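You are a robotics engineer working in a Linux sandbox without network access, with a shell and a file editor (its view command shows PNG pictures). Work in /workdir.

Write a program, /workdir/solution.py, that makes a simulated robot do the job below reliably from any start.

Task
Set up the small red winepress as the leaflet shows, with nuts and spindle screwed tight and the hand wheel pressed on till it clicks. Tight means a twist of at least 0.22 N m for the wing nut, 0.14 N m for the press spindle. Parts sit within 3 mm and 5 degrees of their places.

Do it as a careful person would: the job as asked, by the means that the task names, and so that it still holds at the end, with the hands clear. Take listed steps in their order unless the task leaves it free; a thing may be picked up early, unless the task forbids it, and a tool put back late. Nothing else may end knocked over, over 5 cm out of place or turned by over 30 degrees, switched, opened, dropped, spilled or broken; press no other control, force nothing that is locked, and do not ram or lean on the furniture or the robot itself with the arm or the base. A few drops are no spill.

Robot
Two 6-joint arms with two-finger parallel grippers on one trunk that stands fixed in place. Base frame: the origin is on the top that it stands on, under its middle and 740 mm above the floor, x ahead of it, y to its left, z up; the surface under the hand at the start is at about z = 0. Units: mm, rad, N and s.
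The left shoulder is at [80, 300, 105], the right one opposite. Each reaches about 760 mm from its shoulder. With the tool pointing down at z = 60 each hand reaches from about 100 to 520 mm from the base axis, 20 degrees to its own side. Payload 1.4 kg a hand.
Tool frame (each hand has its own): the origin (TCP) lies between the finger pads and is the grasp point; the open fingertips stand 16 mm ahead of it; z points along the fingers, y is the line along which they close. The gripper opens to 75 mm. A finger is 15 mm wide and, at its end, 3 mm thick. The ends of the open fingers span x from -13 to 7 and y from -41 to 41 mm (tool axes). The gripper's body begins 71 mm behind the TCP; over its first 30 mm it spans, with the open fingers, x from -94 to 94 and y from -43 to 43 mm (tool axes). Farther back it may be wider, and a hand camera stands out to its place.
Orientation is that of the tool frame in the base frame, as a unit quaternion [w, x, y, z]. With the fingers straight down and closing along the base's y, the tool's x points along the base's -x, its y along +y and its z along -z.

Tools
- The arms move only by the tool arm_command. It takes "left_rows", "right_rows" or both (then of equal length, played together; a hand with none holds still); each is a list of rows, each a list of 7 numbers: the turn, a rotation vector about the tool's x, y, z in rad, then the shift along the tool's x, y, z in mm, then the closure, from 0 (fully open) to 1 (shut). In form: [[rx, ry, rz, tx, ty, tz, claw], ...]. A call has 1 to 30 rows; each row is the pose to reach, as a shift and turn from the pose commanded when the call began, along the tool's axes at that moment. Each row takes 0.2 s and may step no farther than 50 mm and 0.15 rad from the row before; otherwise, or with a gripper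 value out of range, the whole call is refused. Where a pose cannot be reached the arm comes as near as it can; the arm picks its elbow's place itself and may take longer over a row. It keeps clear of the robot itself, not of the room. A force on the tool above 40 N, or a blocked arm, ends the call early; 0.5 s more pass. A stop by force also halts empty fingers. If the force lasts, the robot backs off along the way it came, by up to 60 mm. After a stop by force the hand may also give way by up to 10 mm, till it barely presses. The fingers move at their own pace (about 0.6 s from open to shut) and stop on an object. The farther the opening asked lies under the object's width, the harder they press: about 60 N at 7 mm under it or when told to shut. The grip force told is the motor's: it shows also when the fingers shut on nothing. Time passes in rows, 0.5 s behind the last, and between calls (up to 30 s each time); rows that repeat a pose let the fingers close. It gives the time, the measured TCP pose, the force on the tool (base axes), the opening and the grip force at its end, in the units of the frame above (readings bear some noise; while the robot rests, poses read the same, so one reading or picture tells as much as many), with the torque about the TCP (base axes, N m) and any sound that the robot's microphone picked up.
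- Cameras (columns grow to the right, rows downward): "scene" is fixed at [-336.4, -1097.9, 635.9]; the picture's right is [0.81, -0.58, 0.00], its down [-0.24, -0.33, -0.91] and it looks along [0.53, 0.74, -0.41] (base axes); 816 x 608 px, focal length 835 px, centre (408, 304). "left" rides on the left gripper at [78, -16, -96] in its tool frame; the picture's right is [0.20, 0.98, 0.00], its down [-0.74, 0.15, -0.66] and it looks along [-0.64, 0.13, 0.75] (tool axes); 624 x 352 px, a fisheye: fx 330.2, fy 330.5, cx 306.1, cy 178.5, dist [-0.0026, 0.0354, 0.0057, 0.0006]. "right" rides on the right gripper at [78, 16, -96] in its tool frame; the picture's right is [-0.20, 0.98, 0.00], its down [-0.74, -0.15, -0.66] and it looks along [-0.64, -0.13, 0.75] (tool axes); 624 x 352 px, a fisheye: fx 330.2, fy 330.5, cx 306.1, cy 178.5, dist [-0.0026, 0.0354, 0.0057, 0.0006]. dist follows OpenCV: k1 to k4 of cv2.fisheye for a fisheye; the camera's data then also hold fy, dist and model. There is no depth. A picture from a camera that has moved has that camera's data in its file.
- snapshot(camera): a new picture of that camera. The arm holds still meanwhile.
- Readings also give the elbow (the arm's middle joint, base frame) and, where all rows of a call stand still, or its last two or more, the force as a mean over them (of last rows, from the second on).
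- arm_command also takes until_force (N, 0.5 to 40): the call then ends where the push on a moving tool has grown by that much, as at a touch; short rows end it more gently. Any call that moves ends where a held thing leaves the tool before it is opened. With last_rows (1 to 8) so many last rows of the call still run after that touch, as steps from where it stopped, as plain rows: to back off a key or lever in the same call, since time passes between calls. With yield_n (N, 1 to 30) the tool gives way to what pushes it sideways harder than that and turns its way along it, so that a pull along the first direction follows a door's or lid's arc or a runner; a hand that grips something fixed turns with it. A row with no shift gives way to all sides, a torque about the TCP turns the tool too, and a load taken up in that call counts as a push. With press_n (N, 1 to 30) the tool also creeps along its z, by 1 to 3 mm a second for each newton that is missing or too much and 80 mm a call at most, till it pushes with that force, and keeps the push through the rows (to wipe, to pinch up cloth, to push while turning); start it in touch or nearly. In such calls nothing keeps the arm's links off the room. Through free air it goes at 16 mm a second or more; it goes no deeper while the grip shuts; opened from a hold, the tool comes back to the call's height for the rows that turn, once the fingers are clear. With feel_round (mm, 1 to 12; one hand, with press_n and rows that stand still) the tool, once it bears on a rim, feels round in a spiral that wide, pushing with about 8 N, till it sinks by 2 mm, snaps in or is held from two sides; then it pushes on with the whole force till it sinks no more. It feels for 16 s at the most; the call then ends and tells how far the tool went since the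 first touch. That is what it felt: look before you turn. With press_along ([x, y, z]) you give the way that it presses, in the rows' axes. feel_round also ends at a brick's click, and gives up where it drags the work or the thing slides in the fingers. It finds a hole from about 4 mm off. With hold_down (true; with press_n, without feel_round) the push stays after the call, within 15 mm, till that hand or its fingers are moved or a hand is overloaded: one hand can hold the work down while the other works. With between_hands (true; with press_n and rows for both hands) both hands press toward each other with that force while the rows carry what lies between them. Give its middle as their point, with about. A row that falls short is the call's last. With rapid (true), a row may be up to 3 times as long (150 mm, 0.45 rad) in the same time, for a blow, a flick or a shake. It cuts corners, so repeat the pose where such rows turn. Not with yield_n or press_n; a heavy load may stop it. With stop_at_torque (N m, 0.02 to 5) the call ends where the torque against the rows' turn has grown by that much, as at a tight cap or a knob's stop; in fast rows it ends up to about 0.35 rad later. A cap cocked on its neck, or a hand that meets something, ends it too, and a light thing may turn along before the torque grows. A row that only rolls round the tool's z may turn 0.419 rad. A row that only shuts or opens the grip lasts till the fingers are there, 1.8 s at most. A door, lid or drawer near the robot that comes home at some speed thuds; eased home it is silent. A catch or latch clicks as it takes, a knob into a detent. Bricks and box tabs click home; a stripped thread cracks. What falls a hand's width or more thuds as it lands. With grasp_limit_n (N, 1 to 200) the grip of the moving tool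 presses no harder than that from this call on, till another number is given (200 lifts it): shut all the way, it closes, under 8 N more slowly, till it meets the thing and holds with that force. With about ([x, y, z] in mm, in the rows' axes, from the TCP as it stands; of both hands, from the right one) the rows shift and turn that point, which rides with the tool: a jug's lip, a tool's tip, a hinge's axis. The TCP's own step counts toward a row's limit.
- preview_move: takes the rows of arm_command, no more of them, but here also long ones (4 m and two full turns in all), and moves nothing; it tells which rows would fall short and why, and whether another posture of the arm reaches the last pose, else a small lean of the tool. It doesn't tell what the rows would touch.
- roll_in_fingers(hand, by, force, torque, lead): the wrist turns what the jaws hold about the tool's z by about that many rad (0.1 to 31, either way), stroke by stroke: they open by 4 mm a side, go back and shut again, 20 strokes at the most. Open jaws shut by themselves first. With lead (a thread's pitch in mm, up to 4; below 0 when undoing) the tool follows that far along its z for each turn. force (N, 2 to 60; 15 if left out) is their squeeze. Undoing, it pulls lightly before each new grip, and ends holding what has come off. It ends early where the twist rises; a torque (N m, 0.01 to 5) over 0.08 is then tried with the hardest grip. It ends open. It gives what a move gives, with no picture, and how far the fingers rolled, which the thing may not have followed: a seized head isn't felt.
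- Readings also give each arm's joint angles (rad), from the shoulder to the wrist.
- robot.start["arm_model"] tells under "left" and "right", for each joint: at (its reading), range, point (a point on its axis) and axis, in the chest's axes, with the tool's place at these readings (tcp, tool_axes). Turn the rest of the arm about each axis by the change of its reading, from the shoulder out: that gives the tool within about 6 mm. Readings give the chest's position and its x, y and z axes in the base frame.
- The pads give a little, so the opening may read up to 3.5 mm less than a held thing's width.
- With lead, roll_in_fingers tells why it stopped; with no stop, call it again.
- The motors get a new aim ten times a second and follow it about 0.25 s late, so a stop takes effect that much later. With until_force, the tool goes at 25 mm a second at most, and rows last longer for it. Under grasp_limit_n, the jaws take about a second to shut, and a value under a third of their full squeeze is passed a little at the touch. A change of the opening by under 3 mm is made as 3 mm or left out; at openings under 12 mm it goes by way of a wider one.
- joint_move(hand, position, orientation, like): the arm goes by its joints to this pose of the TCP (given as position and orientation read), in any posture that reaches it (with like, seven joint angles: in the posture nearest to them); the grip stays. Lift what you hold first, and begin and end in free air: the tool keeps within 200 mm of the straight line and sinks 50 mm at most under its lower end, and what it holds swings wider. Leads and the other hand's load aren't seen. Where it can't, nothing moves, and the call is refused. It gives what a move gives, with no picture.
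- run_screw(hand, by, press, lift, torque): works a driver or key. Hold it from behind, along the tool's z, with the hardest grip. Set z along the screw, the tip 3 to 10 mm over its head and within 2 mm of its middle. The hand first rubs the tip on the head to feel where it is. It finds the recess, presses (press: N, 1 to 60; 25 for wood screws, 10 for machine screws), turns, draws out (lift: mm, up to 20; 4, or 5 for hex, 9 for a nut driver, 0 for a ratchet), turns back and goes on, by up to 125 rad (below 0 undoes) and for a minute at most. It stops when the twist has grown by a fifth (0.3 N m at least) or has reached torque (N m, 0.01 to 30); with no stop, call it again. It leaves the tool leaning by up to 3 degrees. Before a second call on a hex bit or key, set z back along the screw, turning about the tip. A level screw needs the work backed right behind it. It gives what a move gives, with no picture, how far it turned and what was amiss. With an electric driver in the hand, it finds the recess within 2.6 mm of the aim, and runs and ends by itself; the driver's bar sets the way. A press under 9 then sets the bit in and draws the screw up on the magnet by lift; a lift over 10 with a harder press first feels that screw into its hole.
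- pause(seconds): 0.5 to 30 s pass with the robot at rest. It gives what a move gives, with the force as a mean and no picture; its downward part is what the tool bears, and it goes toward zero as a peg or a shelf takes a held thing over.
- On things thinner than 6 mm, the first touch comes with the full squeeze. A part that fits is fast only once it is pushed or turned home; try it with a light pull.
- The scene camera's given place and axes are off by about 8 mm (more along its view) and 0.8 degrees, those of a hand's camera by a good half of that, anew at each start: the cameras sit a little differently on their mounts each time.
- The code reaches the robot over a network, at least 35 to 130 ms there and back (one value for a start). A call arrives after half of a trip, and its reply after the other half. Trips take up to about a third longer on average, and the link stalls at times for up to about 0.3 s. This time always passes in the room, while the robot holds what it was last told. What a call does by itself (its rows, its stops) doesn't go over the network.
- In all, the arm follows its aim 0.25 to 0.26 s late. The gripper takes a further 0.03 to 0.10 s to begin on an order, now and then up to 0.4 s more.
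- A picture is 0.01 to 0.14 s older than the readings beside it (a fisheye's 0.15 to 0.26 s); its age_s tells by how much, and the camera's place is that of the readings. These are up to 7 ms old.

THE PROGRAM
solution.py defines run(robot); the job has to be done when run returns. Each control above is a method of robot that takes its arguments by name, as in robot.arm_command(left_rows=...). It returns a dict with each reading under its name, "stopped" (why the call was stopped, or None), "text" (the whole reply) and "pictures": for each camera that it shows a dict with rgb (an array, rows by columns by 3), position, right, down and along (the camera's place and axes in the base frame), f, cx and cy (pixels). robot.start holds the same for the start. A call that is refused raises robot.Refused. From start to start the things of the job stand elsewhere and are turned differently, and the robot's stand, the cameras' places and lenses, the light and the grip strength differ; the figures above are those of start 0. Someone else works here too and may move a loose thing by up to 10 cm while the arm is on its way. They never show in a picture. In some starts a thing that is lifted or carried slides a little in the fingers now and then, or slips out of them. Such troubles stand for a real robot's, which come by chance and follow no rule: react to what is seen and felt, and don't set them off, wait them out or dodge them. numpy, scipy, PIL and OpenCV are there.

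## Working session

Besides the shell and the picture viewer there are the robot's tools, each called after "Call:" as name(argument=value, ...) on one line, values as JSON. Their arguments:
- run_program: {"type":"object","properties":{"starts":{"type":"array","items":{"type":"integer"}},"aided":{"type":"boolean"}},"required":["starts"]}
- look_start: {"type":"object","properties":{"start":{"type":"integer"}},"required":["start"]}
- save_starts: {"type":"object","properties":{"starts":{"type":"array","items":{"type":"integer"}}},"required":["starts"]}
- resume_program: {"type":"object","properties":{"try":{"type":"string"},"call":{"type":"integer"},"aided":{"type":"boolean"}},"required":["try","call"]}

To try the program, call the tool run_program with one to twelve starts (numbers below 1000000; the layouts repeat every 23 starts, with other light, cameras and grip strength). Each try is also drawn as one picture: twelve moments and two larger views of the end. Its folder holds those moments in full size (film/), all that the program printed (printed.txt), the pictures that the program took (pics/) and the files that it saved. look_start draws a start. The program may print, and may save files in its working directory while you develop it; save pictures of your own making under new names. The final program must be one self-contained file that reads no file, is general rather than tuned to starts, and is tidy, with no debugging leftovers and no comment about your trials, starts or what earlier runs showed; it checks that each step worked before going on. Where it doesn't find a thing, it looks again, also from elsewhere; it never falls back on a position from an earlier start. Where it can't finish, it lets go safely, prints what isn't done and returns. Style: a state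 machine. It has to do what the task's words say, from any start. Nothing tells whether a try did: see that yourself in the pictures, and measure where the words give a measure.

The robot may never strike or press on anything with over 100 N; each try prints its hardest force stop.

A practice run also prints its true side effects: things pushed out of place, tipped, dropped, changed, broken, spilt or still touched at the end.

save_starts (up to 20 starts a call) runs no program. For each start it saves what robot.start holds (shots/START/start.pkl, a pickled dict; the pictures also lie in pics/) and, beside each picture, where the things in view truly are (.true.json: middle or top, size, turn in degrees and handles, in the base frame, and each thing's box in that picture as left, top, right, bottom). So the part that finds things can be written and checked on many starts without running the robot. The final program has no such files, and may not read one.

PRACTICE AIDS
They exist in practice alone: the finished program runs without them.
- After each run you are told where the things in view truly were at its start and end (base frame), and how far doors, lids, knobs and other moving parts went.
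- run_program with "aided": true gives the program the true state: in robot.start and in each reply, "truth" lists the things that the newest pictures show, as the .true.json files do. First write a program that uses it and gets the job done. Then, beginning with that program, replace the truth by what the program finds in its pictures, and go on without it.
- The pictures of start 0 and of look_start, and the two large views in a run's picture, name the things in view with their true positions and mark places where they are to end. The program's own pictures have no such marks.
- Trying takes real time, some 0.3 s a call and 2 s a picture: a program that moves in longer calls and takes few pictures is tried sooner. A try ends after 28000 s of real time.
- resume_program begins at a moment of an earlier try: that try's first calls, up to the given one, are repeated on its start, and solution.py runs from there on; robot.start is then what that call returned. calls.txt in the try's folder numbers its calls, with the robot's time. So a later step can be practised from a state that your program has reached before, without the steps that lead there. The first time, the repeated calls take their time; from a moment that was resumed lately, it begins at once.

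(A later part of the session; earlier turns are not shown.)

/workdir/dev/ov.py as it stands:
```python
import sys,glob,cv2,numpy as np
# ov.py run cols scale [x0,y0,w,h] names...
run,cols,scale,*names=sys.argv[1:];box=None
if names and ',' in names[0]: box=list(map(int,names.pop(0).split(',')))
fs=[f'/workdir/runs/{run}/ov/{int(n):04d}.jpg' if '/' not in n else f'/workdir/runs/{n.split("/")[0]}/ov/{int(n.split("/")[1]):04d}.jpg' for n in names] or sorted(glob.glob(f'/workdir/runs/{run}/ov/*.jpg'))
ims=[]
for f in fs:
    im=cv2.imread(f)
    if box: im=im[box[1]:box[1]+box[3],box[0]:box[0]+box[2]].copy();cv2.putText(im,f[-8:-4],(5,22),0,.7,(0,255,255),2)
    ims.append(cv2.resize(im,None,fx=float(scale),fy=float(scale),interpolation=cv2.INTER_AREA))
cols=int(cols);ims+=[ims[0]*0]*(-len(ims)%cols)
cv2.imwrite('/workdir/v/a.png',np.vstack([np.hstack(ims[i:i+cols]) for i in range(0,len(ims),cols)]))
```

View /workdir/v/a.png

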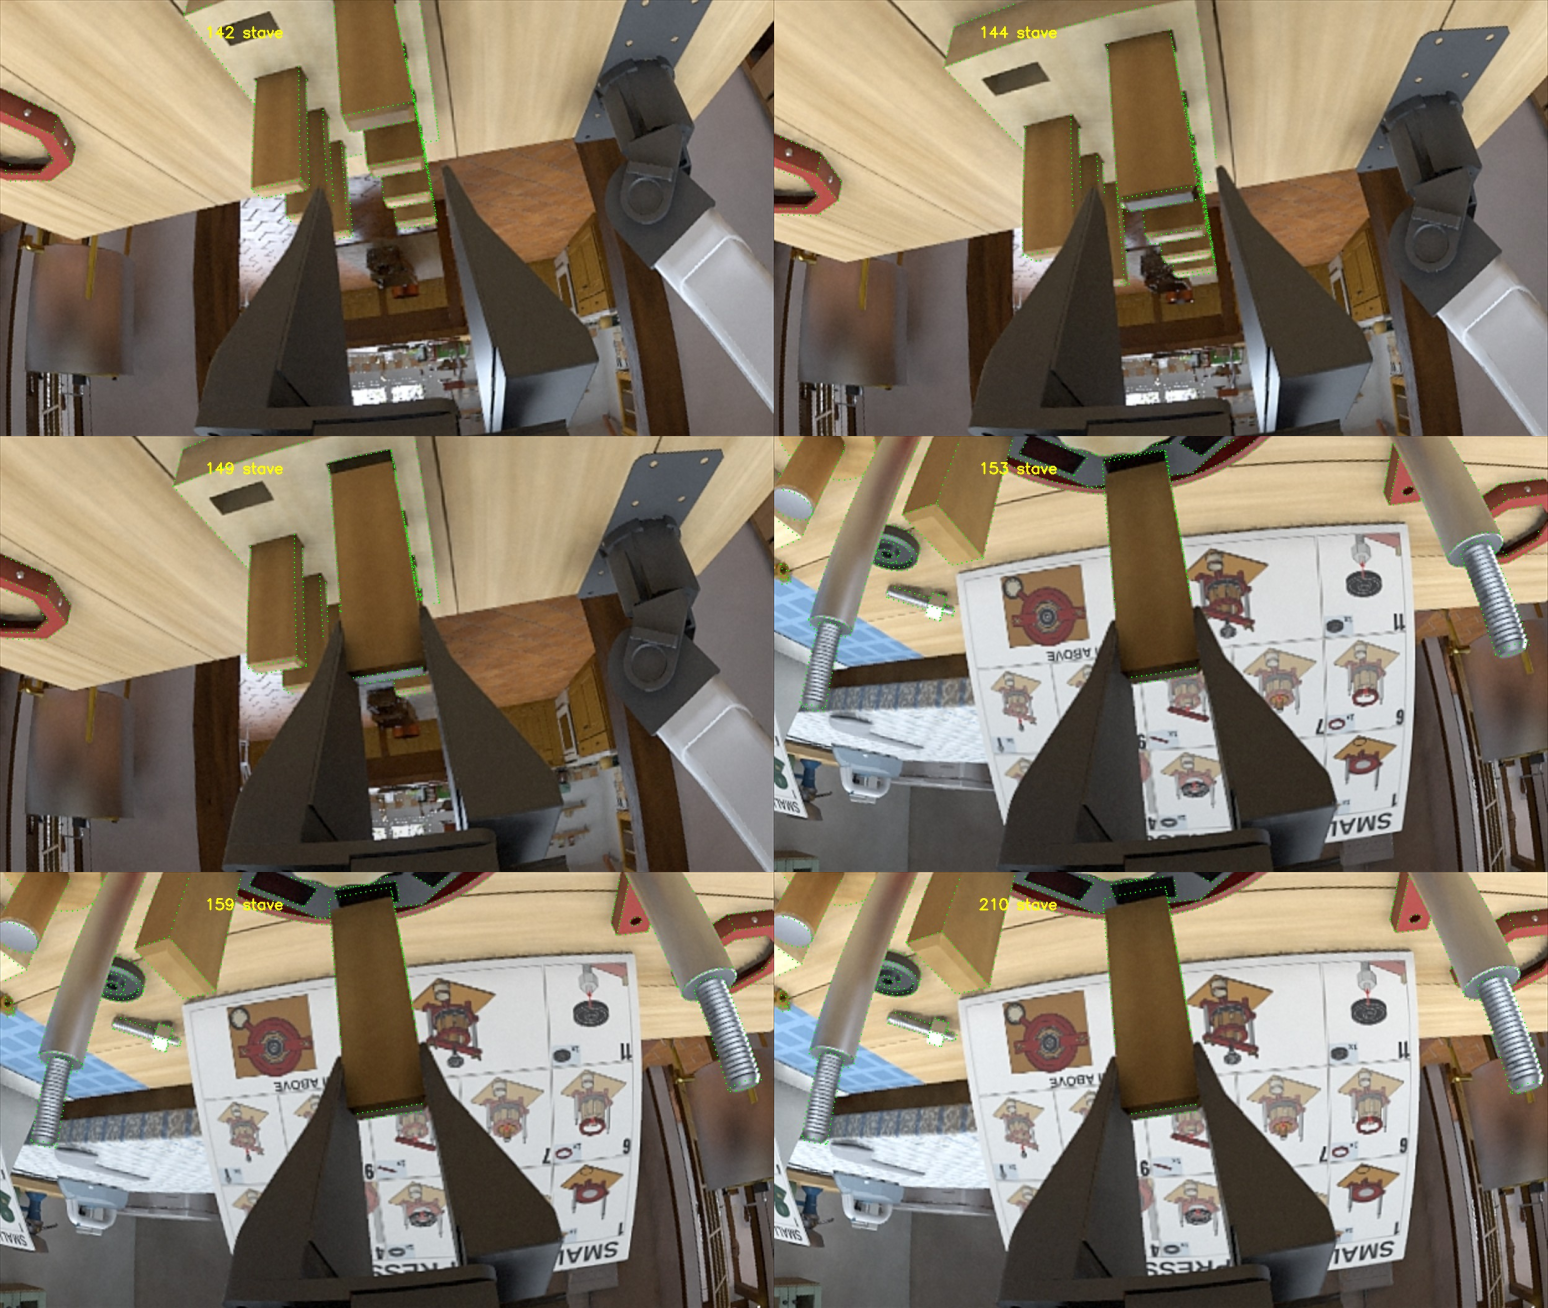

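```bash
cd /workdir && awk -F'[][]' '$2>=143 && $2<=185' runs/015_start2/dev.txt | cut -c1-150; echo; awk -F'[][]' '$2>=340' runs/015_start2/dev.txt | cut -c1-150 | head -14;  python3 dev/ov.py 015_start2 2 0.5 $(ls runs/015_start2/ov | sed 's/.jpg//' | awk '$1>=148 && $1<=168' | head -3) 0347
```

```text
[143]  examine parcel sup 1.84 moved (2.0 1.0 1.7 | 0.6 0.2 0.3) tool (-0.4 -1.2 -0.9 | 0.1 -0.1 0.2)
[143]   sits (-1.2 0.9 0.5 | -0.4 0.2 0.4) ([353.0, 242.0, 79.0], 31.0, 0)
[143] ADVANCE parcel t 291 real 322 cpu 42
[143] CHOOSE parcel t 291 real 322 cpu 42
[143]  plan stave left cost 1.3 w 26 pitch 25 spot False seat (-47.4 0.0 0.0 | 0.0 0.0 180.0)
[143] FETCH stave t 291 real 324 cpu 44
[147]  examine stave sup 1.02 moved (-0.2 0.0 0.0 | 0.0 -0.0 1.3) tool (-0.7 -3.5 -2.0 | 0.7 -0.1 0.2)
[149]  examine stave sup 0.80 moved (-0.1 -0.0 0.0 | 0.0 -0.0 0.6) tool (0.2 -0.0 0.1 | -0.1 0.1 0.0)
[154]  examine stave sup 0.90 moved (2.3 -0.1 1.8 | 0.2 -3.3 0.6) tool (-0.8 1.0 0.3 | -0.2 0.0 -0.2)
[154]   took left open 25.4 w 26 pitch 25 grip 54.8
[154] INSERT stave t 314 real 344 cpu 46
[156]  examine stave sup 0.96 moved (-0.4 0.1 -0.3 | -0.0 0.6 0.2) tool (0.9 -1.2 1.0 | 0.0 0.2 0.2)
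[158]  examine stave sup 0.93 moved (0.2 0.0 -0.1 | -0.0 0.0 0.1) tool (0.1 1.9 -0.1 | -0.2 0.0 -0.2)
[161]   lined (-1.5 -3.0 28.3 | -4.1 6.8 0.1) want (-2.0 -2.5 27.0 | -4.0 7.0 0.0) F [-1.1  0.  -1.6]
[162]   guided (1.8 1.4 20.2 | 0.0 -0.6 0.5) want (0.0 0.0 18.0 | 0.0 0.0 0.0) F [0.8 1.  1. ] open 25.4
[163]   guided (1.3 -0.3 4.7 | -0.0 -0.9 0.9) want (0.0 0.0 -2.0 | 0.0 0.0 0.0) F [-3.5  0.1  2.7] open 25.4
[163]   try_seat False [0. 0.]
[167]  examine stave sup 0.96 moved (-0.2 0.1 -0.0 | 0.0 0.2 0.0) tool (0.4 -1.3 0.4 | 0.1 0.1 0.2)
[169]   lined (-2.4 -2.3 27.6 | -4.1 7.0 -0.0) want (-2.4 -2.1 27.0 | -4.0 7.0 0.0) F [ 0.8 -1.1  0.5]
[170]   guided (3.7 0.9 21.7 | 0.1 -1.2 0.3) want (-0.4 0.4 18.0 | 0.0 0.0 0.0) F [0.9 0.4 1.3] open 25.1
[170]   try_seat False [-0.41  0.37]
[174]  examine stave sup 0.98 moved (-0.0 0.1 -0.0 | 0.1 0.1 0.0) tool (0.1 -1.0 0.1 | 0.1 0.0 0.2)
[175]   lined (-1.8 -3.4 26.5 | -4.2 7.1 0.1) want (-1.9 -3.3 27.0 | -4.0 7.0 0.0) F [ 0.6 -0.9 -0.6]
[176]   guided (3.1 -0.0 21.1 | 0.1 -0.9 0.5) want (0.1 -0.8 18.0 | 0.0 0.0 0.0) F [ 0.1 -0.7  0.2] open 25.1
[176]   try_seat False [ 0.07 -0.77]
[180]  examine stave sup 1.03 moved (-0.2 0.0 -0.1 | -0.0 0.2 0.0) tool (0.6 -0.7 0.3 | 0.1 0.1 0.0)
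[183]   lined (0.7 -2.3 25.8 | -4.0 6.9 -0.0) want (-1.4 -1.7 27.0 | -4.0 7.0 0.0) F [-0.5  0.4 -0.4]
[184]   guided (8.4 4.8 21.8 | 0.7 -1.6 0.6) want (0.6 0.8 18.0 | 0.0 0.0 0.0) F [1.8 0.3 0.7] open 25.1
[184]   try_seat False [0.58 0.76]

[341]   lined (-1.0 -4.5 26.6 | -4.2 7.0 0.1) want (-1.3 -4.1 27.0 | -4.0 7.0 0.0) F [-0.5  0.5  2.9]
[342]   guided (6.7 -5.4 25.2 | -1.2 -2.1 0.1) want (0.7 -1.6 18.0 | 0.0 0.0 0.0) F [-1.4  0.2  6.2] open 25.1
[342]   try_seat False [ 0.74 -1.58]
[346]  examine stave sup 0.96 moved (-6.4 0.5 -0.1 | 0.4 3.9 0.7) tool (2.9 -0.9 -0.6 | 0.4 0.3 0.1)
[349]   lined (-13.0 2.2 7.9 | -3.0 10.8 -0.1) want (-1.5 -0.8 27.0 | -4.0 7.0 0.0) F [-1.3 -0.3 -1.7]
[350]   guided (-6.9 9.9 14.0 | 2.5 2.4 0.8) want (0.5 1.7 18.0 | 0.0 0.0 0.0) F [-16.7   2.2  23. ] open 25.1
[351]    reply {'stops so far': '1, the hardest at 47 N', 'stopped in row 4 (left hand)': 'the force on the tool passed its limit at 47 N (the reading
[351] TROUBLE INSERT the left arm stopped short: stopped in row 4 (left hand): the force on the tool passed its limit at 47 N (the readings are from a
[351] RECOVER stave t 775 real 985 cpu 61
[352]    reply {'stops so far': '1, the hardest at 47 N'}
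[353]    reply {'stops so far': '1, the hardest at 47 N'}
[353] SET_DOWN stave t 778 real 990 cpu 61
[353] TROUBLE SET_DOWN there is no place to lay the stave down
[353] RECOVER stave t 778 real 990 cpu 62[ WARN:0@0.022] global loadsave.cpp:275 findDecoder imread_('/workdir/runs/015_start2/ov/0347.jpg'): can't open/read file: check file path/integrity
Traceback (most recent call last):
  File "/workdir/dev/ov.py", line 10, in <module>
    ims.append(cv2.resize(im,None,fx=float(scale),fy=float(scale),interpolation=cv2.INTER_AREA))
               ~~~~~~~~~~^^^^^^^^^^^^^^^^^^^^^^^^^^^^^^^^^^^^^^^^^^^^^^^^^^^^^^^^^^^^^^^^^^^^^^
cv2.error: OpenCV(4.12.0) /io/opencv/modules/imgproc/src/resize.cpp:4208: error: (-215:Assertion failed) !ssize.empty() in function 'resize'
```

```bash
cd /workdir && grep -E "guided|examine" runs/015_start2/dev.txt | awk -F'[][]' '$2>=185' | cut -c1-100 | awk '/guided/ || NR%5==0' | head -40;  python3 dev/ov.py 015_start2 3 0.5 154 158 180 272 339 346 2>&1 | tail -1; ls runs/015_start2/ov | tr '\n' ' ' | tail -c 200
```

```text
[191]   guided (2.5 0.7 22.0 | -0.2 -1.2 0.4) want (-1.1 -0.2 18.0 | 0.0 0.0 0.0) F [ 2.2 -0.9  0.9]
[198]   guided (10.5 4.6 22.9 | 0.7 -2.0 0.7) want (1.0 -0.7 18.0 | 0.0 0.0 0.0) F [1.3 0.6 2.9] ope
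[202]  examine stave sup 1.04 moved (-0.1 0.0 0.0 | 0.0 0.1 0.0) tool (0.7 -1.0 0.4 | 0.1 0.2 0.2)
[206]   guided (6.0 5.6 22.3 | 0.6 -1.4 0.4) want (-0.4 1.3 18.0 | 0.0 0.0 0.0) F [0.4 1.  1.8] open
[214]   guided (1.6 -0.5 18.1 | 0.2 -0.7 0.5) want (-0.7 -1.3 18.0 | 0.0 0.0 0.0) F [1.7 0.3 1. ] op
[215]   guided (1.3 -0.6 3.9 | -0.4 -0.7 0.4) want (-0.7 -1.3 -2.0 | 0.0 0.0 0.0) F [-0.4 -0.9  2.1]
[219]  examine stave sup 0.84 moved (0.1 -0.0 -0.0 | -0.0 0.0 0.1) tool (0.2 -0.7 0.2 | 0.1 0.0 0.1)
[223]   guided (1.5 4.0 15.4 | 0.6 0.1 0.4) want (1.5 0.5 18.0 | 0.0 0.0 0.0) F [ 1.8 -0.1 -3.9] ope
[224]   guided (-0.6 1.6 6.2 | 0.0 -0.5 -0.2) want (1.5 0.5 -2.0 | 0.0 0.0 0.0) F [-0.4  0.6  0.9] o
[232]   guided (-1.0 3.7 14.2 | 0.7 0.2 0.5) want (-1.5 0.6 18.0 | 0.0 0.0 0.0) F [ 0.7 -0.4 -2.9] o
[233]   guided (-4.5 0.7 6.5 | -0.4 -0.3 -0.0) want (-1.5 0.6 -2.0 | 0.0 0.0 0.0) F [-1.9  1.   1.2]
[241]   guided (1.1 1.7 16.1 | 0.4 -0.0 0.5) want (0.7 -1.6 18.0 | 0.0 0.0 0.0) F [ 1.4 -0.1 -3.9] o
[242]   guided (-2.8 -0.5 7.3 | -0.5 -0.3 0.3) want (0.7 -1.6 -2.0 | 0.0 0.0 0.0) F [-1.7 -0.3  1. ]
[249]   guided (1.8 4.8 15.7 | 0.5 0.1 0.3) want (0.5 1.7 18.0 | 0.0 0.0 0.0) F [ 0.9  0.5 -3. ] ope
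[250]   guided (-2.0 1.7 7.0 | -0.5 -0.5 -0.1) want (0.5 1.7 -2.0 | 0.0 0.0 0.0) F [-1.6  1.   2.1] 
[262]   guided (8.9 2.2 29.2 | 0.3 -2.6 0.5) want (0.0 0.0 18.0 | 0.0 0.0 0.0) F [0.7 0.2 2. ] open 
[266]  examine stave sup 1.00 moved (4.2 0.4 4.5 | 0.4 -4.8 0.2) tool (0.1 -1.0 -0.2 | 0.1 -0.1 0.4)
[270]   guided (4.2 -3.9 34.2 | -1.0 -2.6 0.0) want (-0.4 0.4 18.0 | 0.0 0.0 0.0) F [-0.7 -0.4  6. ]
[278]   guided (1.5 -5.2 33.2 | -1.2 -1.9 -0.3) want (0.1 -0.8 18.0 | 0.0 0.0 0.0) F [-1.4  0.1  7.2
[286]   guided (3.5 -3.5 33.3 | -1.1 -2.4 -0.1) want (0.6 0.8 18.0 | 0.0 0.0 0.0) F [-2.5  0.5 10.1]
[294]   guided (5.3 -3.5 33.7 | -1.1 -3.2 0.0) want (-1.1 -0.2 18.0 | 0.0 0.0 0.0) F [-2.4  0.6 10.7
[302]   guided (15.6 -3.5 32.1 | -1.0 -3.7 0.3) want (1.0 -0.7 18.0 | 0.0 0.0 0.0) F [-0.2  1.2  9.2
[306]  examine stave sup 1.06 moved (-18.3 0.1 0.6 | 0.0 13.7 0.2) tool (0.3 0.0 0.6 | 0.1 0.1 0.2)
[310]   guided (10.8 -2.7 30.2 | -0.8 -3.2 -0.3) want (-0.4 1.3 18.0 | 0.0 0.0 0.0) F [-2.8  0.2  9.
[318]   guided (12.8 -2.6 30.1 | -0.6 -3.4 0.4) want (-0.7 -1.3 18.0 | 0.0 0.0 0.0) F [-1.9  0.2  8.
[326]   guided (15.8 -3.4 28.7 | -0.9 -3.2 0.4) want (1.5 0.5 18.0 | 0.0 0.0 0.0) F [-0.6 -0.4  6.9]
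[334]   guided (7.2 -3.2 25.8 | -1.2 -2.4 0.4) want (-1.5 0.6 18.0 | 0.0 0.0 0.0) F [-3.1  0.6  7.6]
[342]   guided (6.7 -5.4 25.2 | -1.2 -2.1 0.1) want (0.7 -1.6 18.0 | 0.0 0.0 0.0) F [-1.4  0.2  6.2]
[346]  examine stave sup 0.96 moved (-6.4 0.5 -0.1 | 0.4 3.9 0.7) tool (2.9 -0.9 -0.6 | 0.4 0.3 0.1)
[350]   guided (-6.9 9.9 14.0 | 2.5 2.4 0.8) want (0.5 1.7 18.0 | 0.0 0.0 0.0) F [-16.7   2.2  23. ]

g 0180.jpg 0188.jpg 0195.jpg 0202.jpg 0210.jpg 0219.jpg 0228.jpg 0237.jpg 0246.jpg 0256.jpg 0258.jpg 0266.jpg 0274.jpg 0282.jpg 0290.jpg 0298.jpg 0306.jpg 0314.jpg 0322.jpg 0330.jpg 0338.jpg 0346.jpg 
```

```bash
cd /workdir && python3 dev/ov.py 015_start2 3 0.8 350,0,650,560 154 158 219 228 266 346
```

```text
(no output)
```

View /workdir/v/a.png

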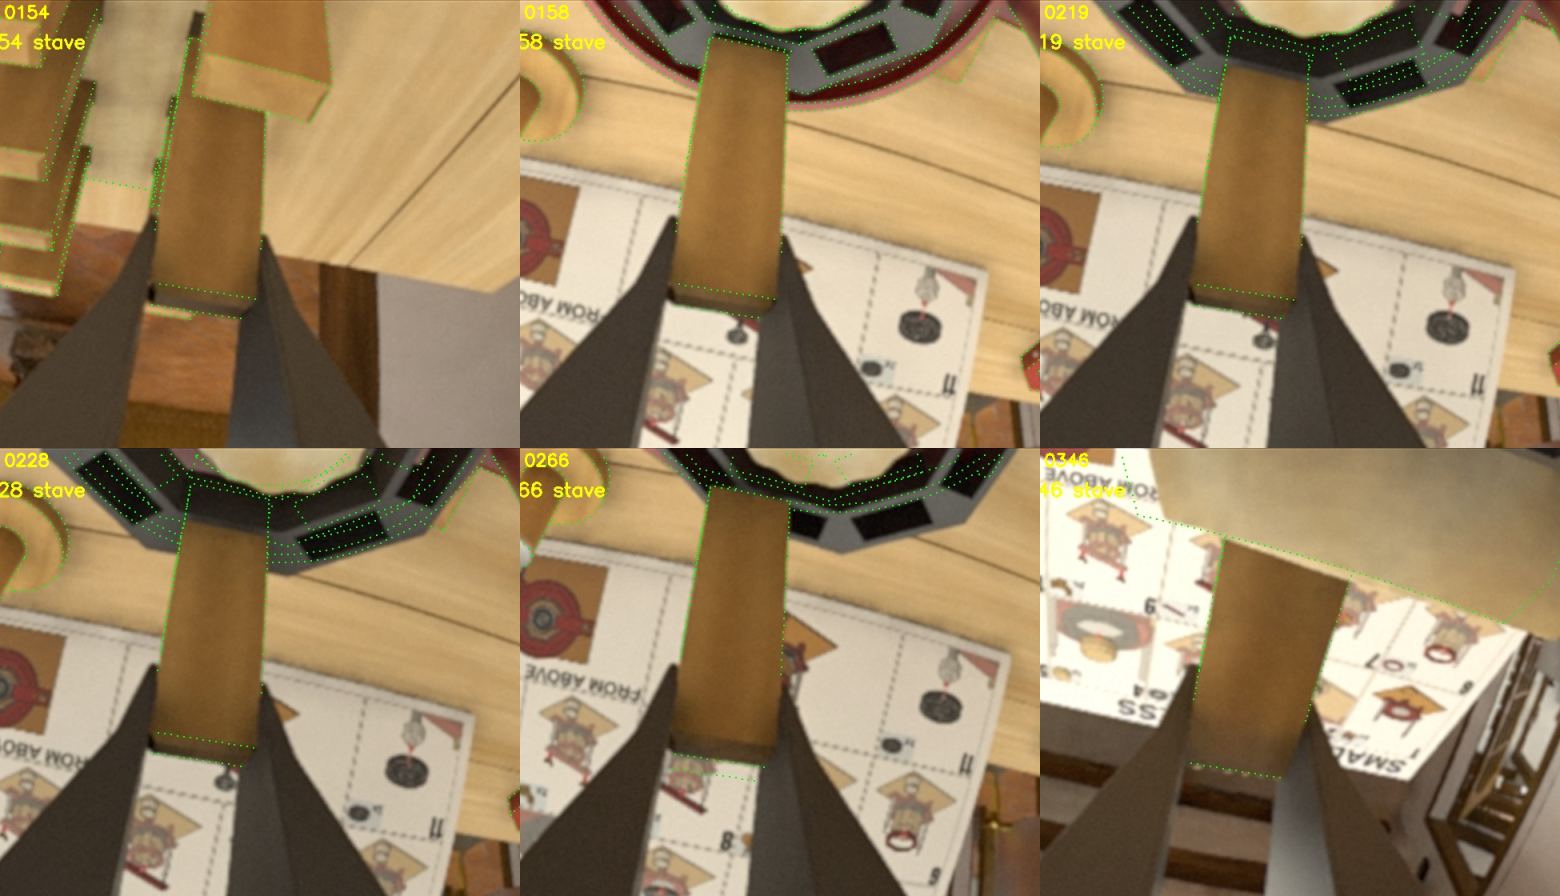

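```bash
cd /workdir && awk -F'[][]' '$2>=634' runs/015_start21/dev.txt | grep -v "reply\|ADVANCE\|CHOOSE" | sed 's/ want ([^)]*)//' | cut -c1-135 | awk '!/stroke|turn/ || (++n<=8 || n>=48)' 
```

```text
[634]  examine stave sup 1.13 moved (-1.0 0.3 -0.4 | -0.0 1.0 -0.5) tool (0.5 -0.1 -0.3 | 0.1 0.1 0.1)
[634]   sits (2.2 0.6 -1.6 | -0.2 -0.9 -0.9) ([320.0, -194.0, 101.0], -134.0, 0)
[634]  plan hoop left cost 2.8 w 15 pitch 35 spot False seat (0.0 0.0 77.0 | 0.0 0.0 0.0)
[634] FETCH hoop t 1344 real 1749 cpu 133
[638]  examine hoop sup 1.17 moved (0.1 -0.3 0.0 | 0.0 0.0 -0.1) tool (0.7 0.2 -1.0 | 0.1 0.0 -0.0)
[640]  examine hoop sup 1.14 moved (0.1 0.1 0.0 | 0.0 0.0 -0.1) tool (0.5 -0.0 -0.1 | 0.1 -0.0 0.1)
[645]  examine hoop sup 1.09 moved (-0.3 -0.6 0.2 | -0.3 0.0 0.1) tool (2.5 -1.1 0.5 | 0.2 0.4 0.1)
[645]   took left open 14.4 w 15 pitch 35 grip 54.3
[645] INSERT hoop t 1365 real 1768 cpu 134
[647]  examine hoop sup 1.08 moved (-0.1 -0.1 0.1 | 0.0 0.0 0.1) tool (0.9 -0.3 2.8 | 0.2 0.3 0.2)
[649]  examine hoop sup 1.06 moved (-0.0 -0.0 -0.0 | -0.0 0.0 0.1) tool (-0.7 -0.6 -1.1 | 0.0 -0.1 0.1)
[651]   lined (0.5 -0.2 16.6 | -0.0 -0.0 0.0) F [ 1.  -1.1 -0.8]
[652]   guided (-3.0 0.7 8.2 | 0.4 0.7 -0.0) F [ 0.8 -0.4 -1.3] open 14.4
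[653]   guided (-1.2 0.4 8.7 | 0.0 0.5 -0.1) F [ 1.1 -1.8  1.1] open 14.4
[653]   try_seat True [0. 0.]
[655]   let go
[655] CHECK hoop t 1385 real 1804 cpu 136
[657]  examine hoop sup 1.14 moved (-0.9 -0.6 -8.3 | -0.3 0.6 0.4) tool (0.0 -0.0 -1.7 | -0.2 0.1 -0.1)
[657]   sits (-0.7 0.7 -0.2 | 0.3 -0.0 0.3) ([352.0, -159.0, 141.0], -180.0, 0)
[657]  plan plunger right cost 1.2 w 27.4 pitch 25 spot False seat (0.0 0.0 96.0 | 0.0 0.0 0.0)
[657] FETCH plunger t 1387 real 1808 cpu 138
[661]  examine plunger sup 0.94 moved (0.0 -0.2 0.0 | -0.0 -0.0 0.3) tool (-0.3 -0.3 -0.7 | 0.2 0.0 -0.0)
[663]  examine plunger sup 0.92 moved (-0.2 0.0 0.0 | -0.0 -0.0 0.4) tool (0.4 1.6 0.3 | -0.2 0.1 -0.2)
[668]  examine plunger sup 0.91 moved (-0.4 -0.7 0.7 | -0.5 0.3 0.2) tool (0.3 -0.4 0.3 | 0.1 0.1 0.1)
[668]   took right open 26.9 w 27.4 pitch 25 grip 54.7
[668] INSERT plunger t 1408 real 1828 cpu 140
[670]  examine plunger sup 0.93 moved (-0.1 0.2 0.2 | 0.1 0.0 0.2) tool (0.2 -1.1 -0.5 | 0.2 0.0 0.2)
[673]  examine plunger sup 1.01 moved (0.3 1.7 1.1 | -0.2 -0.1 -0.2) tool (-0.2 0.3 -0.2 | -0.2 -0.0 0.1)
[675]   lined (-0.1 0.2 4.7 | 0.0 0.1 0.2) F [-0.7 -0.3 -0.7]
[676]   guided (0.5 0.1 2.6 | 0.2 -0.6 -0.0) F [ 1.2 -0.1  0.8] open 26.9
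[676]   try_seat False [0. 0.]
[680]  examine plunger sup 1.02 moved (-0.1 -0.5 -0.5 | 0.1 -0.0 0.3) tool (0.4 0.6 0.2 | -0.1 0.1 -0.1)
[682]   lined (-0.1 0.1 6.1 | 0.2 -0.2 0.2) F [ 1.1  0.6 -0.3]
[683]   guided (0.4 -0.7 1.9 | -0.2 -0.2 -0.0) F [0.8 0.2 2.2] open 26.9
[683]   try_seat True [-0.  0.]
[685]   let go
[685] CHECK plunger t 1438 real 1871 cpu 143
[687]  examine plunger sup 1.24 moved (-0.3 -0.7 0.3 | -0.2 -0.2 0.3) tool (-0.3 -0.1 -0.6 | 0.1 -0.1 0.1)
[687]   sits (1.3 -0.6 2.2 | 0.1 -0.3 0.3) ([355.0, -160.0, 130.0], -93.0, 0)
[687]  plan yoke right cost 2.9 w 27.8 pitch 30 spot False seat (0.0 0.0 166.3 | 0.0 0.0 90.0)
[687] FETCH yoke t 1440 real 1875 cpu 145
[690]  examine yoke sup 1.23 moved (0.3 0.1 -0.0 | -0.0 0.0 -0.2) tool (0.3 -0.1 -0.2 | -0.2 0.2 0.2)
[692]  examine yoke sup 1.10 moved (0.0 0.2 0.0 | -0.0 0.0 -0.1) tool (-0.4 -0.1 -0.5 | -0.0 -0.1 0.1)
[697]  examine yoke sup 1.18 moved (0.3 -0.1 0.9 | 0.1 -0.2 -0.0) tool (2.3 1.7 1.2 | -0.2 0.3 -0.1)
[697]   took right open 27.7 w 27.8 pitch 30 grip 55.5
[697] INSERT yoke t 1456 real 1891 cpu 146
[699]  examine yoke sup 1.02 moved (0.2 -0.0 0.1 | -0.2 -0.1 -0.1) tool (1.3 0.2 -0.3 | 0.0 0.4 0.0)
[701]  examine yoke sup 1.04 moved (-0.0 -0.0 0.0 | -0.1 -0.0 -0.1) tool (1.2 -0.9 -0.3 | 0.1 0.2 0.1)
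[704]   lined (-0.7 -1.5 28.6 | -0.3 -0.1 0.2) F [ 1.   1.  -3.9]
[705]   guided (-0.2 0.6 18.2 | 0.8 0.5 0.1) F [-0.9  0.  -5. ] open 27.7
[706]   guided (1.3 0.2 -0.5 | 0.3 0.1 0.2) F [-0.8  0.6  3. ] open 27.7
[706]   try_seat True [0. 0.]
[708]   let go
[708] CHECK yoke t 1481 real 1934 cpu 148
[710]  examine yoke sup 1.20 moved (-0.2 0.0 -0.1 | -1.0 0.0 0.1) tool (-0.4 0.3 -0.4 | 0.0 -0.0 -0.1)
[710]   sits (1.2 -0.1 -0.0 | -0.7 0.1 0.3) ([353.0, -159.0, 173.0], -90.0, 0)
[710]  plan nut right cost 1.5 w 36.8 pitch 70 spot False seat (0.0 -90.0 180.3 | 0.0 0.0 0.0)
[710] FETCH nut t 1483 real 1938 cpu 149
[714]  examine nut sup 0.90 moved (-0.5 0.0 0.3 | -0.0 0.2 -0.0) tool (0.6 1.2 -0.1 | -0.3 0.1 -0.1)
[716]  examine nut sup 0.86 moved (-0.1 0.0 -0.0 | 0.0 0.3 -0.0) tool (-0.1 0.1 -0.0 | -0.0 -0.0 0.0)
[723]  examine nut sup 0.88 moved (-0.4 0.5 0.7 | -0.2 0.7 0.8) tool (-0.0 -0.0 -0.0 | -0.0 -0.0 -0.0)
[723]   took right open 37.1 w 36.8 pitch 70 grip 55.1
[723] INSERT nut t 1507 real 1959 cpu 150
[726]  examine nut sup 0.84 moved (-0.2 -0.2 0.2 | -1.5 -0.2 0.7) tool (1.7 -0.1 -0.3 | 0.1 0.2 -0.1)
[728]  examine nut sup 0.85 moved (0.0 0.2 -0.1 | 0.0 0.2 0.4) tool (0.4 -0.0 -0.1 | 0.0 -0.0 -0.1)
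[731]   lined (-1.0 1.1 12.9 | 0.3 0.4 0.1) F [-0.1  0.7  0.2]
[732]   guided (1.2 -0.5 8.1 | 0.2 -0.2 -45.1) F [ 0.2 -1.8  1.9] open 37.1
[733]   guided (0.8 -1.8 8.4 | -0.0 -0.7 -90.1) F [ 0.7 -0.9 -0.1] open 37.1
[733]   try_seat True [0. 0.]
[735]   let go
[735] CHECK nut t 1533 real 2003 cpu 152
[737]  examine nut sup 0.94 moved (-0.1 0.8 0.1 | 0.9 -0.3 0.2) tool (-0.4 -0.0 0.1 | 0.0 -0.1 0.1)
[737] TROUBLE CHECK the nut is 3.5 mm beside its seat, 8.7 mm above it and leans by 0 degrees
[737]   sits (0.6 -3.4 8.7 | 0.0 0.3 -90.2) ([353.0, -250.0, 198.0], 58.0, 0)
[737] RECOVER nut t 1535 real 2006 cpu 152
[737]  plan nut right cost 2.1 w 36.8 pitch 35 spot False seat (0.0 -90.0 180.3 | 0.0 0.0 0.0)
[737] FETCH nut t 1535 real 2006 cpu 152
[740]  examine nut sup 0.97 moved (3.5 3.5 -0.4 | 0.1 -0.0 -2.3) tool (1.2 2.4 -0.4 | -0.5 0.3 0.0)
[742]  examine nut sup 0.91 moved (-0.3 0.7 0.2 | 0.1 -0.0 0.1) tool (0.0 -1.1 -0.6 | 0.1 -0.0 -0.1)
[747]  examine nut sup 1.01 moved (-0.0 -0.3 -1.3 | -1.7 -0.2 1.3) tool (0.4 0.8 0.1 | -0.1 0.0 -0.1)
[747]   took right open 37.1 w 36.8 pitch 35 grip 54.5
[747] INSERT nut t 1549 real 2026 cpu 154
[749]  examine nut sup 1.00 moved (-1.0 -5.9 -2.8 | -14.7 2.7 1.3) tool (0.8 0.4 -0.3 | 0.0 0.3 -0.2)
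[751]  examine nut sup 1.02 moved (0.0 0.1 0.1 | 0.5 0.1 -0.1) tool (0.4 -0.4 -0.6 | 0.1 0.1 0.2)
[754]   lined (0.1 -0.2 14.6 | 0.1 0.0 -0.4) F [-0.3 -0.2  0. ]
[755]   guided (-0.4 -2.3 12.7 | 0.1 -1.0 -45.2) F [ 0.7 -0.4  4.4] open 37.1
[755]   try_seat False [0. 0.]
[761]  examine nut sup 1.04 moved (-0.0 -0.1 -0.1 | 0.1 0.2 -0.3) tool (0.1 0.7 -0.4 | 0.0 0.2 -0.1)
[764]   lined (-2.6 1.1 14.6 | 0.1 0.0 0.1) F [ 0.9 -0.5  1.3]
[765]   guided (-1.1 0.1 8.3 | -0.1 -0.2 -44.6) F [ 1.2 -1.4  1. ] open 37.1
[766]   guided (-0.4 -0.7 7.7 | 0.1 -0.6 -89.4) F [0.1 0.4 0.1] open 37.1
[766]   try_seat True [-0.41  0.37]
[768]   let go
[768] CHECK nut t 1604 real 2116 cpu 156
[770]  examine nut sup 1.03 moved (1.8 0.9 0.2 | -0.4 -0.1 -0.4) tool (0.6 1.8 0.6 | -0.3 0.2 0.0)
[770]   sits (-0.5 0.6 8.3 | 0.3 -1.0 -89.8) ([353.0, -250.0, 198.0], 60.0, 0)
[773]  examine nut sup 0.85 moved (-0.3 -0.7 -1.0 | 0.2 0.4 -0.1) tool (0.7 0.2 -0.5 | 0.1 0.3 -0.1)
[777]   stroke 1 grip 1 at 110 open 2.7 twist -0.03 ([353.0, -250.0, 198.0], 60.0, 0)
[778]    turn 110 got 110 twist 0.04 open 2.7 z 187.2 F [-1.2 -1.6  0.1] drift [-0.87 -0.86 -0.7 ]
[783]   stroke 2 grip 0 at 90 open 36.7 twist -0.03 ([353.0, -250.0, 198.0], -50.0, 0)
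[784]    turn 90 got 90 twist 0.02 open 36.7 z 186.9 F [-1.8 -1.   0.1] drift [-0.1  -0.57 -0.51]
[789]   stroke 3 grip 1 at 90 open 2.7 twist 0.05 ([353.0, -250.0, 197.0], -140.0, 0)
[790]    turn 90 got 90 twist 0.01 open 2.7 z 186.6 F [-1.3 -0.7  0.6] drift [-0.17 -0.71 -0.15]
[794]  examine nut sup 0.95 moved (-0.0 0.0 0.2 | 0.0 0.0 -1.7) tool (-0.0 1.1 -0.7 | 0.1 0.1 -0.1)
[796]   stroke 4 grip 0 at 90 open 36.7 twist 0.01 ([353.0, -250.0, 197.0], 130.0, 0)
[797]    turn 90 got 90 twist 0.03 open 36.7 z 186.4 F [-2.1 -1.6 -0.6] drift [-0.8  -1.69 -0.11]
[813]  examine nut sup 0.79 moved (0.0 -0.2 -0.1 | 0.0 0.0 -0.8) tool (0.2 0.8 -0.7 | 0.1 0.1 -0.1)
[832]  examine nut sup 0.87 moved (0.0 -0.1 -0.0 | 0.0 -0.0 -0.5) tool (0.1 0.8 -0.5 | 0.1 0.1 -0.1)
[851]  examine nut sup 0.76 moved (-0.1 -0.1 -0.1 | 0.0 -0.0 -0.7) tool (0.4 0.6 -0.8 | 0.1 0.1 0.0)
[870]  examine nut sup 0.93 moved (0.0 0.0 0.2 | 0.0 -0.0 -1.1) tool (0.2 0.5 -0.5 | 0.1 0.1 -0.0)
[889]  examine nut sup 0.80 moved (0.0 -0.1 -0.1 | -0.0 0.0 0.1) tool (0.4 0.6 -0.7 | 0.1 0.2 0.0)
[908]  examine nut sup 0.85 moved (0.0 -0.1 0.0 | 0.0 -0.0 -0.4) tool (0.4 0.9 -0.4 | 0.1 0.2 -0.1)
[917] TIGHTEN nut t 1908 real 2594 cpu 163
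[924]  examine nut sup 0.82 moved (0.2 -0.4 0.1 | 0.4 -0.1 1.1) tool (0.5 0.8 -0.2 | -0.1 0.1 -0.1)
[924]  plan nut right cost 0.7 w 36.8 pitch 100 spot True seat (0.0 90.0 180.3 | 0.0 0.0 0.0)
[924] FETCH nut t 1916 real 2611 cpu 166
[927]  examine nut sup 1.06 moved (-0.5 0.0 0.1 | 0.0 -0.0 -0.0) tool (2.8 1.8 0.5 | -0.1 0.2 -0.2)
[929]  examine nut sup 0.94 moved (-0.0 0.0 0.0 | 0.0 0.1 -0.0) tool (0.3 -0.4 0.9 | 0.2 0.0 -0.1)
[935]  examine nut sup 1.08 moved (-0.2 1.0 -0.6 | 1.1 -0.0 0.1) tool (-0.4 0.3 -1.0 | -0.1 -0.1 0.0)
[935]   took right open 37.1 w 36.8 pitch 100 grip 55.4
[935] SET_DOWN nut t 1935 real 2629 cpu 167
[938]  examine nut sup 0.98 moved (0.0 0.1 -0.1 | -0.1 0.0 -0.1) tool (0.2 -0.5 -1.2 | -0.1 0.0 0.1)
[941]   let go
[943]  examine nut sup 0.25 moved (0.1 -0.0 0.9 | -0.0 -13.4 0.0) tool (-0.2 0.6 0.8 | 0.2 0.1 -0.0)
[945]  examine nut sup 0.33 moved (-0.1 -0.0 0.1 | -0.0 1.0 0.0) tool (0.5 1.4 1.2 | -0.2 0.0 -0.0)
[948]  examine nut sup 0.78 moved (-4.9 0.0 0.6 | 0.0 13.9 0.1) tool (-0.0 -0.8 -0.3 | 0.1 0.2 -0.2)
[948]  plan nut left cost 1.3 w 36.8 pitch 70 spot False seat (0.0 90.0 180.3 | 0.0 0.0 0.0)
[948] FETCH nut t 1964 real 2659 cpu 169
[953]  examine nut sup 0.64 moved (0.7 0.0 0.8 | -0.0 -1.7 0.0) tool (-0.8 -0.1 -1.4 | 0.2 -0.2 0.3)
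[955]  examine nut sup 0.64 moved (0.8 -0.0 0.1 | -0.0 -2.2 0.0) tool (0.4 -0.5 -0.2 | 0.1 0.0 0.1)
[962]  examine nut sup 0.68 moved (0.3 -0.3 -0.2 | -0.5 -1.5 1.2) tool (-0.2 -0.2 1.3 | -0.0 0.0 0.0)
[962]   took left open 35.9 w 36.8 pitch 70 grip 55.1
[962] INSERT nut t 1993 real 2683 cpu 171
[964]  examine nut sup 0.71 moved (0.2 -1.0 0.2 | 1.4 -1.6 0.3) tool (2.0 -1.4 -2.9 | 0.4 0.2 0.0)
[966]  examine nut sup 0.61 moved (0.0 -0.1 0.1 | -0.0 -0.0 -0.1) tool (1.6 -0.2 -1.1 | 0.2 0.2 0.1)
[969]   lined (0.2 0.3 14.5 | 0.2 -0.0 0.1) F [-0.2  0.5 -1.4]
[970] TROUBLE INSERT the left arm stopped short: stopped in row 6 (left hand): the held thing left the tool; the commanded pose is now 
[970] RECOVER nut t 2009 real 2706 cpu 173
[972] SET_DOWN nut t 2012 real 2716 cpu 173
[973] TROUBLE SET_DOWN the left arm stopped short: stopped in row 18 (left hand): the force on the tool passed its limit at 76 N (the r
[973] RECOVER nut t 2016 real 2729 cpu 173
[976] SEARCH nut t 2020 real 2734 cpu 173
[1043] FINISH nut t 2154 real 2846 cpu 178
```

```bash
cd /workdir && awk -F'[][]' '$2>=895 && $2<=924' runs/015_start21/dev.txt | cut -c1-135;  python3 dev/ov.py 015_start21 3 1.3 450,180,400,340 737 749 943 948 955 966
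```

```text
[897]   stroke 20 grip 0 at 90 open 36.7 twist -0.02 ([353.0, -250.0, 192.0], 130.0, 0)
[898]    turn 90 got 90 twist 0.01 open 36.7 z 181.3 F [-0.4 -0.3 -0.2] drift [-0.47 -0.67 -0.38]
[903]   stroke 21 grip 1 at 91 open 2.7 twist 0.01 ([353.0, -250.0, 192.0], 40.0, 0)
[904]    turn 91 got 90 twist 0.04 open 2.7 z 181.0 F [-1.4 -1.1 -0.3] drift [ 0.09 -0.39 -0.01]
[908]  examine nut sup 0.85 moved (0.0 -0.1 0.0 | 0.0 -0.0 -0.4) tool (0.4 0.9 -0.4 | 0.1 0.2 -0.1)
[910]   stroke 22 grip 0 at 90 open 36.7 twist -0.02 ([353.0, -250.0, 192.0], -50.0, 0)
[911]    turn 90 got 90 twist 0.04 open 36.7 z 180.7 F [ 0.3 -1.7 -0.8] drift [-0.48 -1.2  -0.56]
[916]   stroke 23 grip 1 at 90 open 2.7 twist -0.05 ([353.0, -250.0, 191.0], -141.0, 0)
[917]    reply {'stopped in row 15 (right hand)': 'the torque grew by the amount asked; the commanded pose is now the measured one'}
[917] TIGHTEN nut t 1908 real 2594 cpu 163
[918]    turn 84 got 83 twist 0.33 open 2.7 z 180.5 F [ 0.1 -3.7 -0.1] drift [-0.25 -0.79  0.2 ]
[919]    turn 89 got 87 twist 0.36 open 2.7 z 180.4 F [ 0.2 -2.6 -0.9] drift [-0.33 -0.24  0.42]
[924]  examine nut sup 0.82 moved (0.2 -0.4 0.1 | 0.4 -0.1 1.1) tool (0.5 0.8 -0.2 | -0.1 0.1 -0.1)
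[924] ADVANCE nut t 1916 real 2609 cpu 164
[924] CHOOSE nut t 1916 real 2609 cpu 164
[924]  plan nut right cost 0.7 w 36.8 pitch 100 spot True seat (0.0 90.0 180.3 | 0.0 0.0 0.0)
[924] FETCH nut t 1916 real 2611 cpu 166
```

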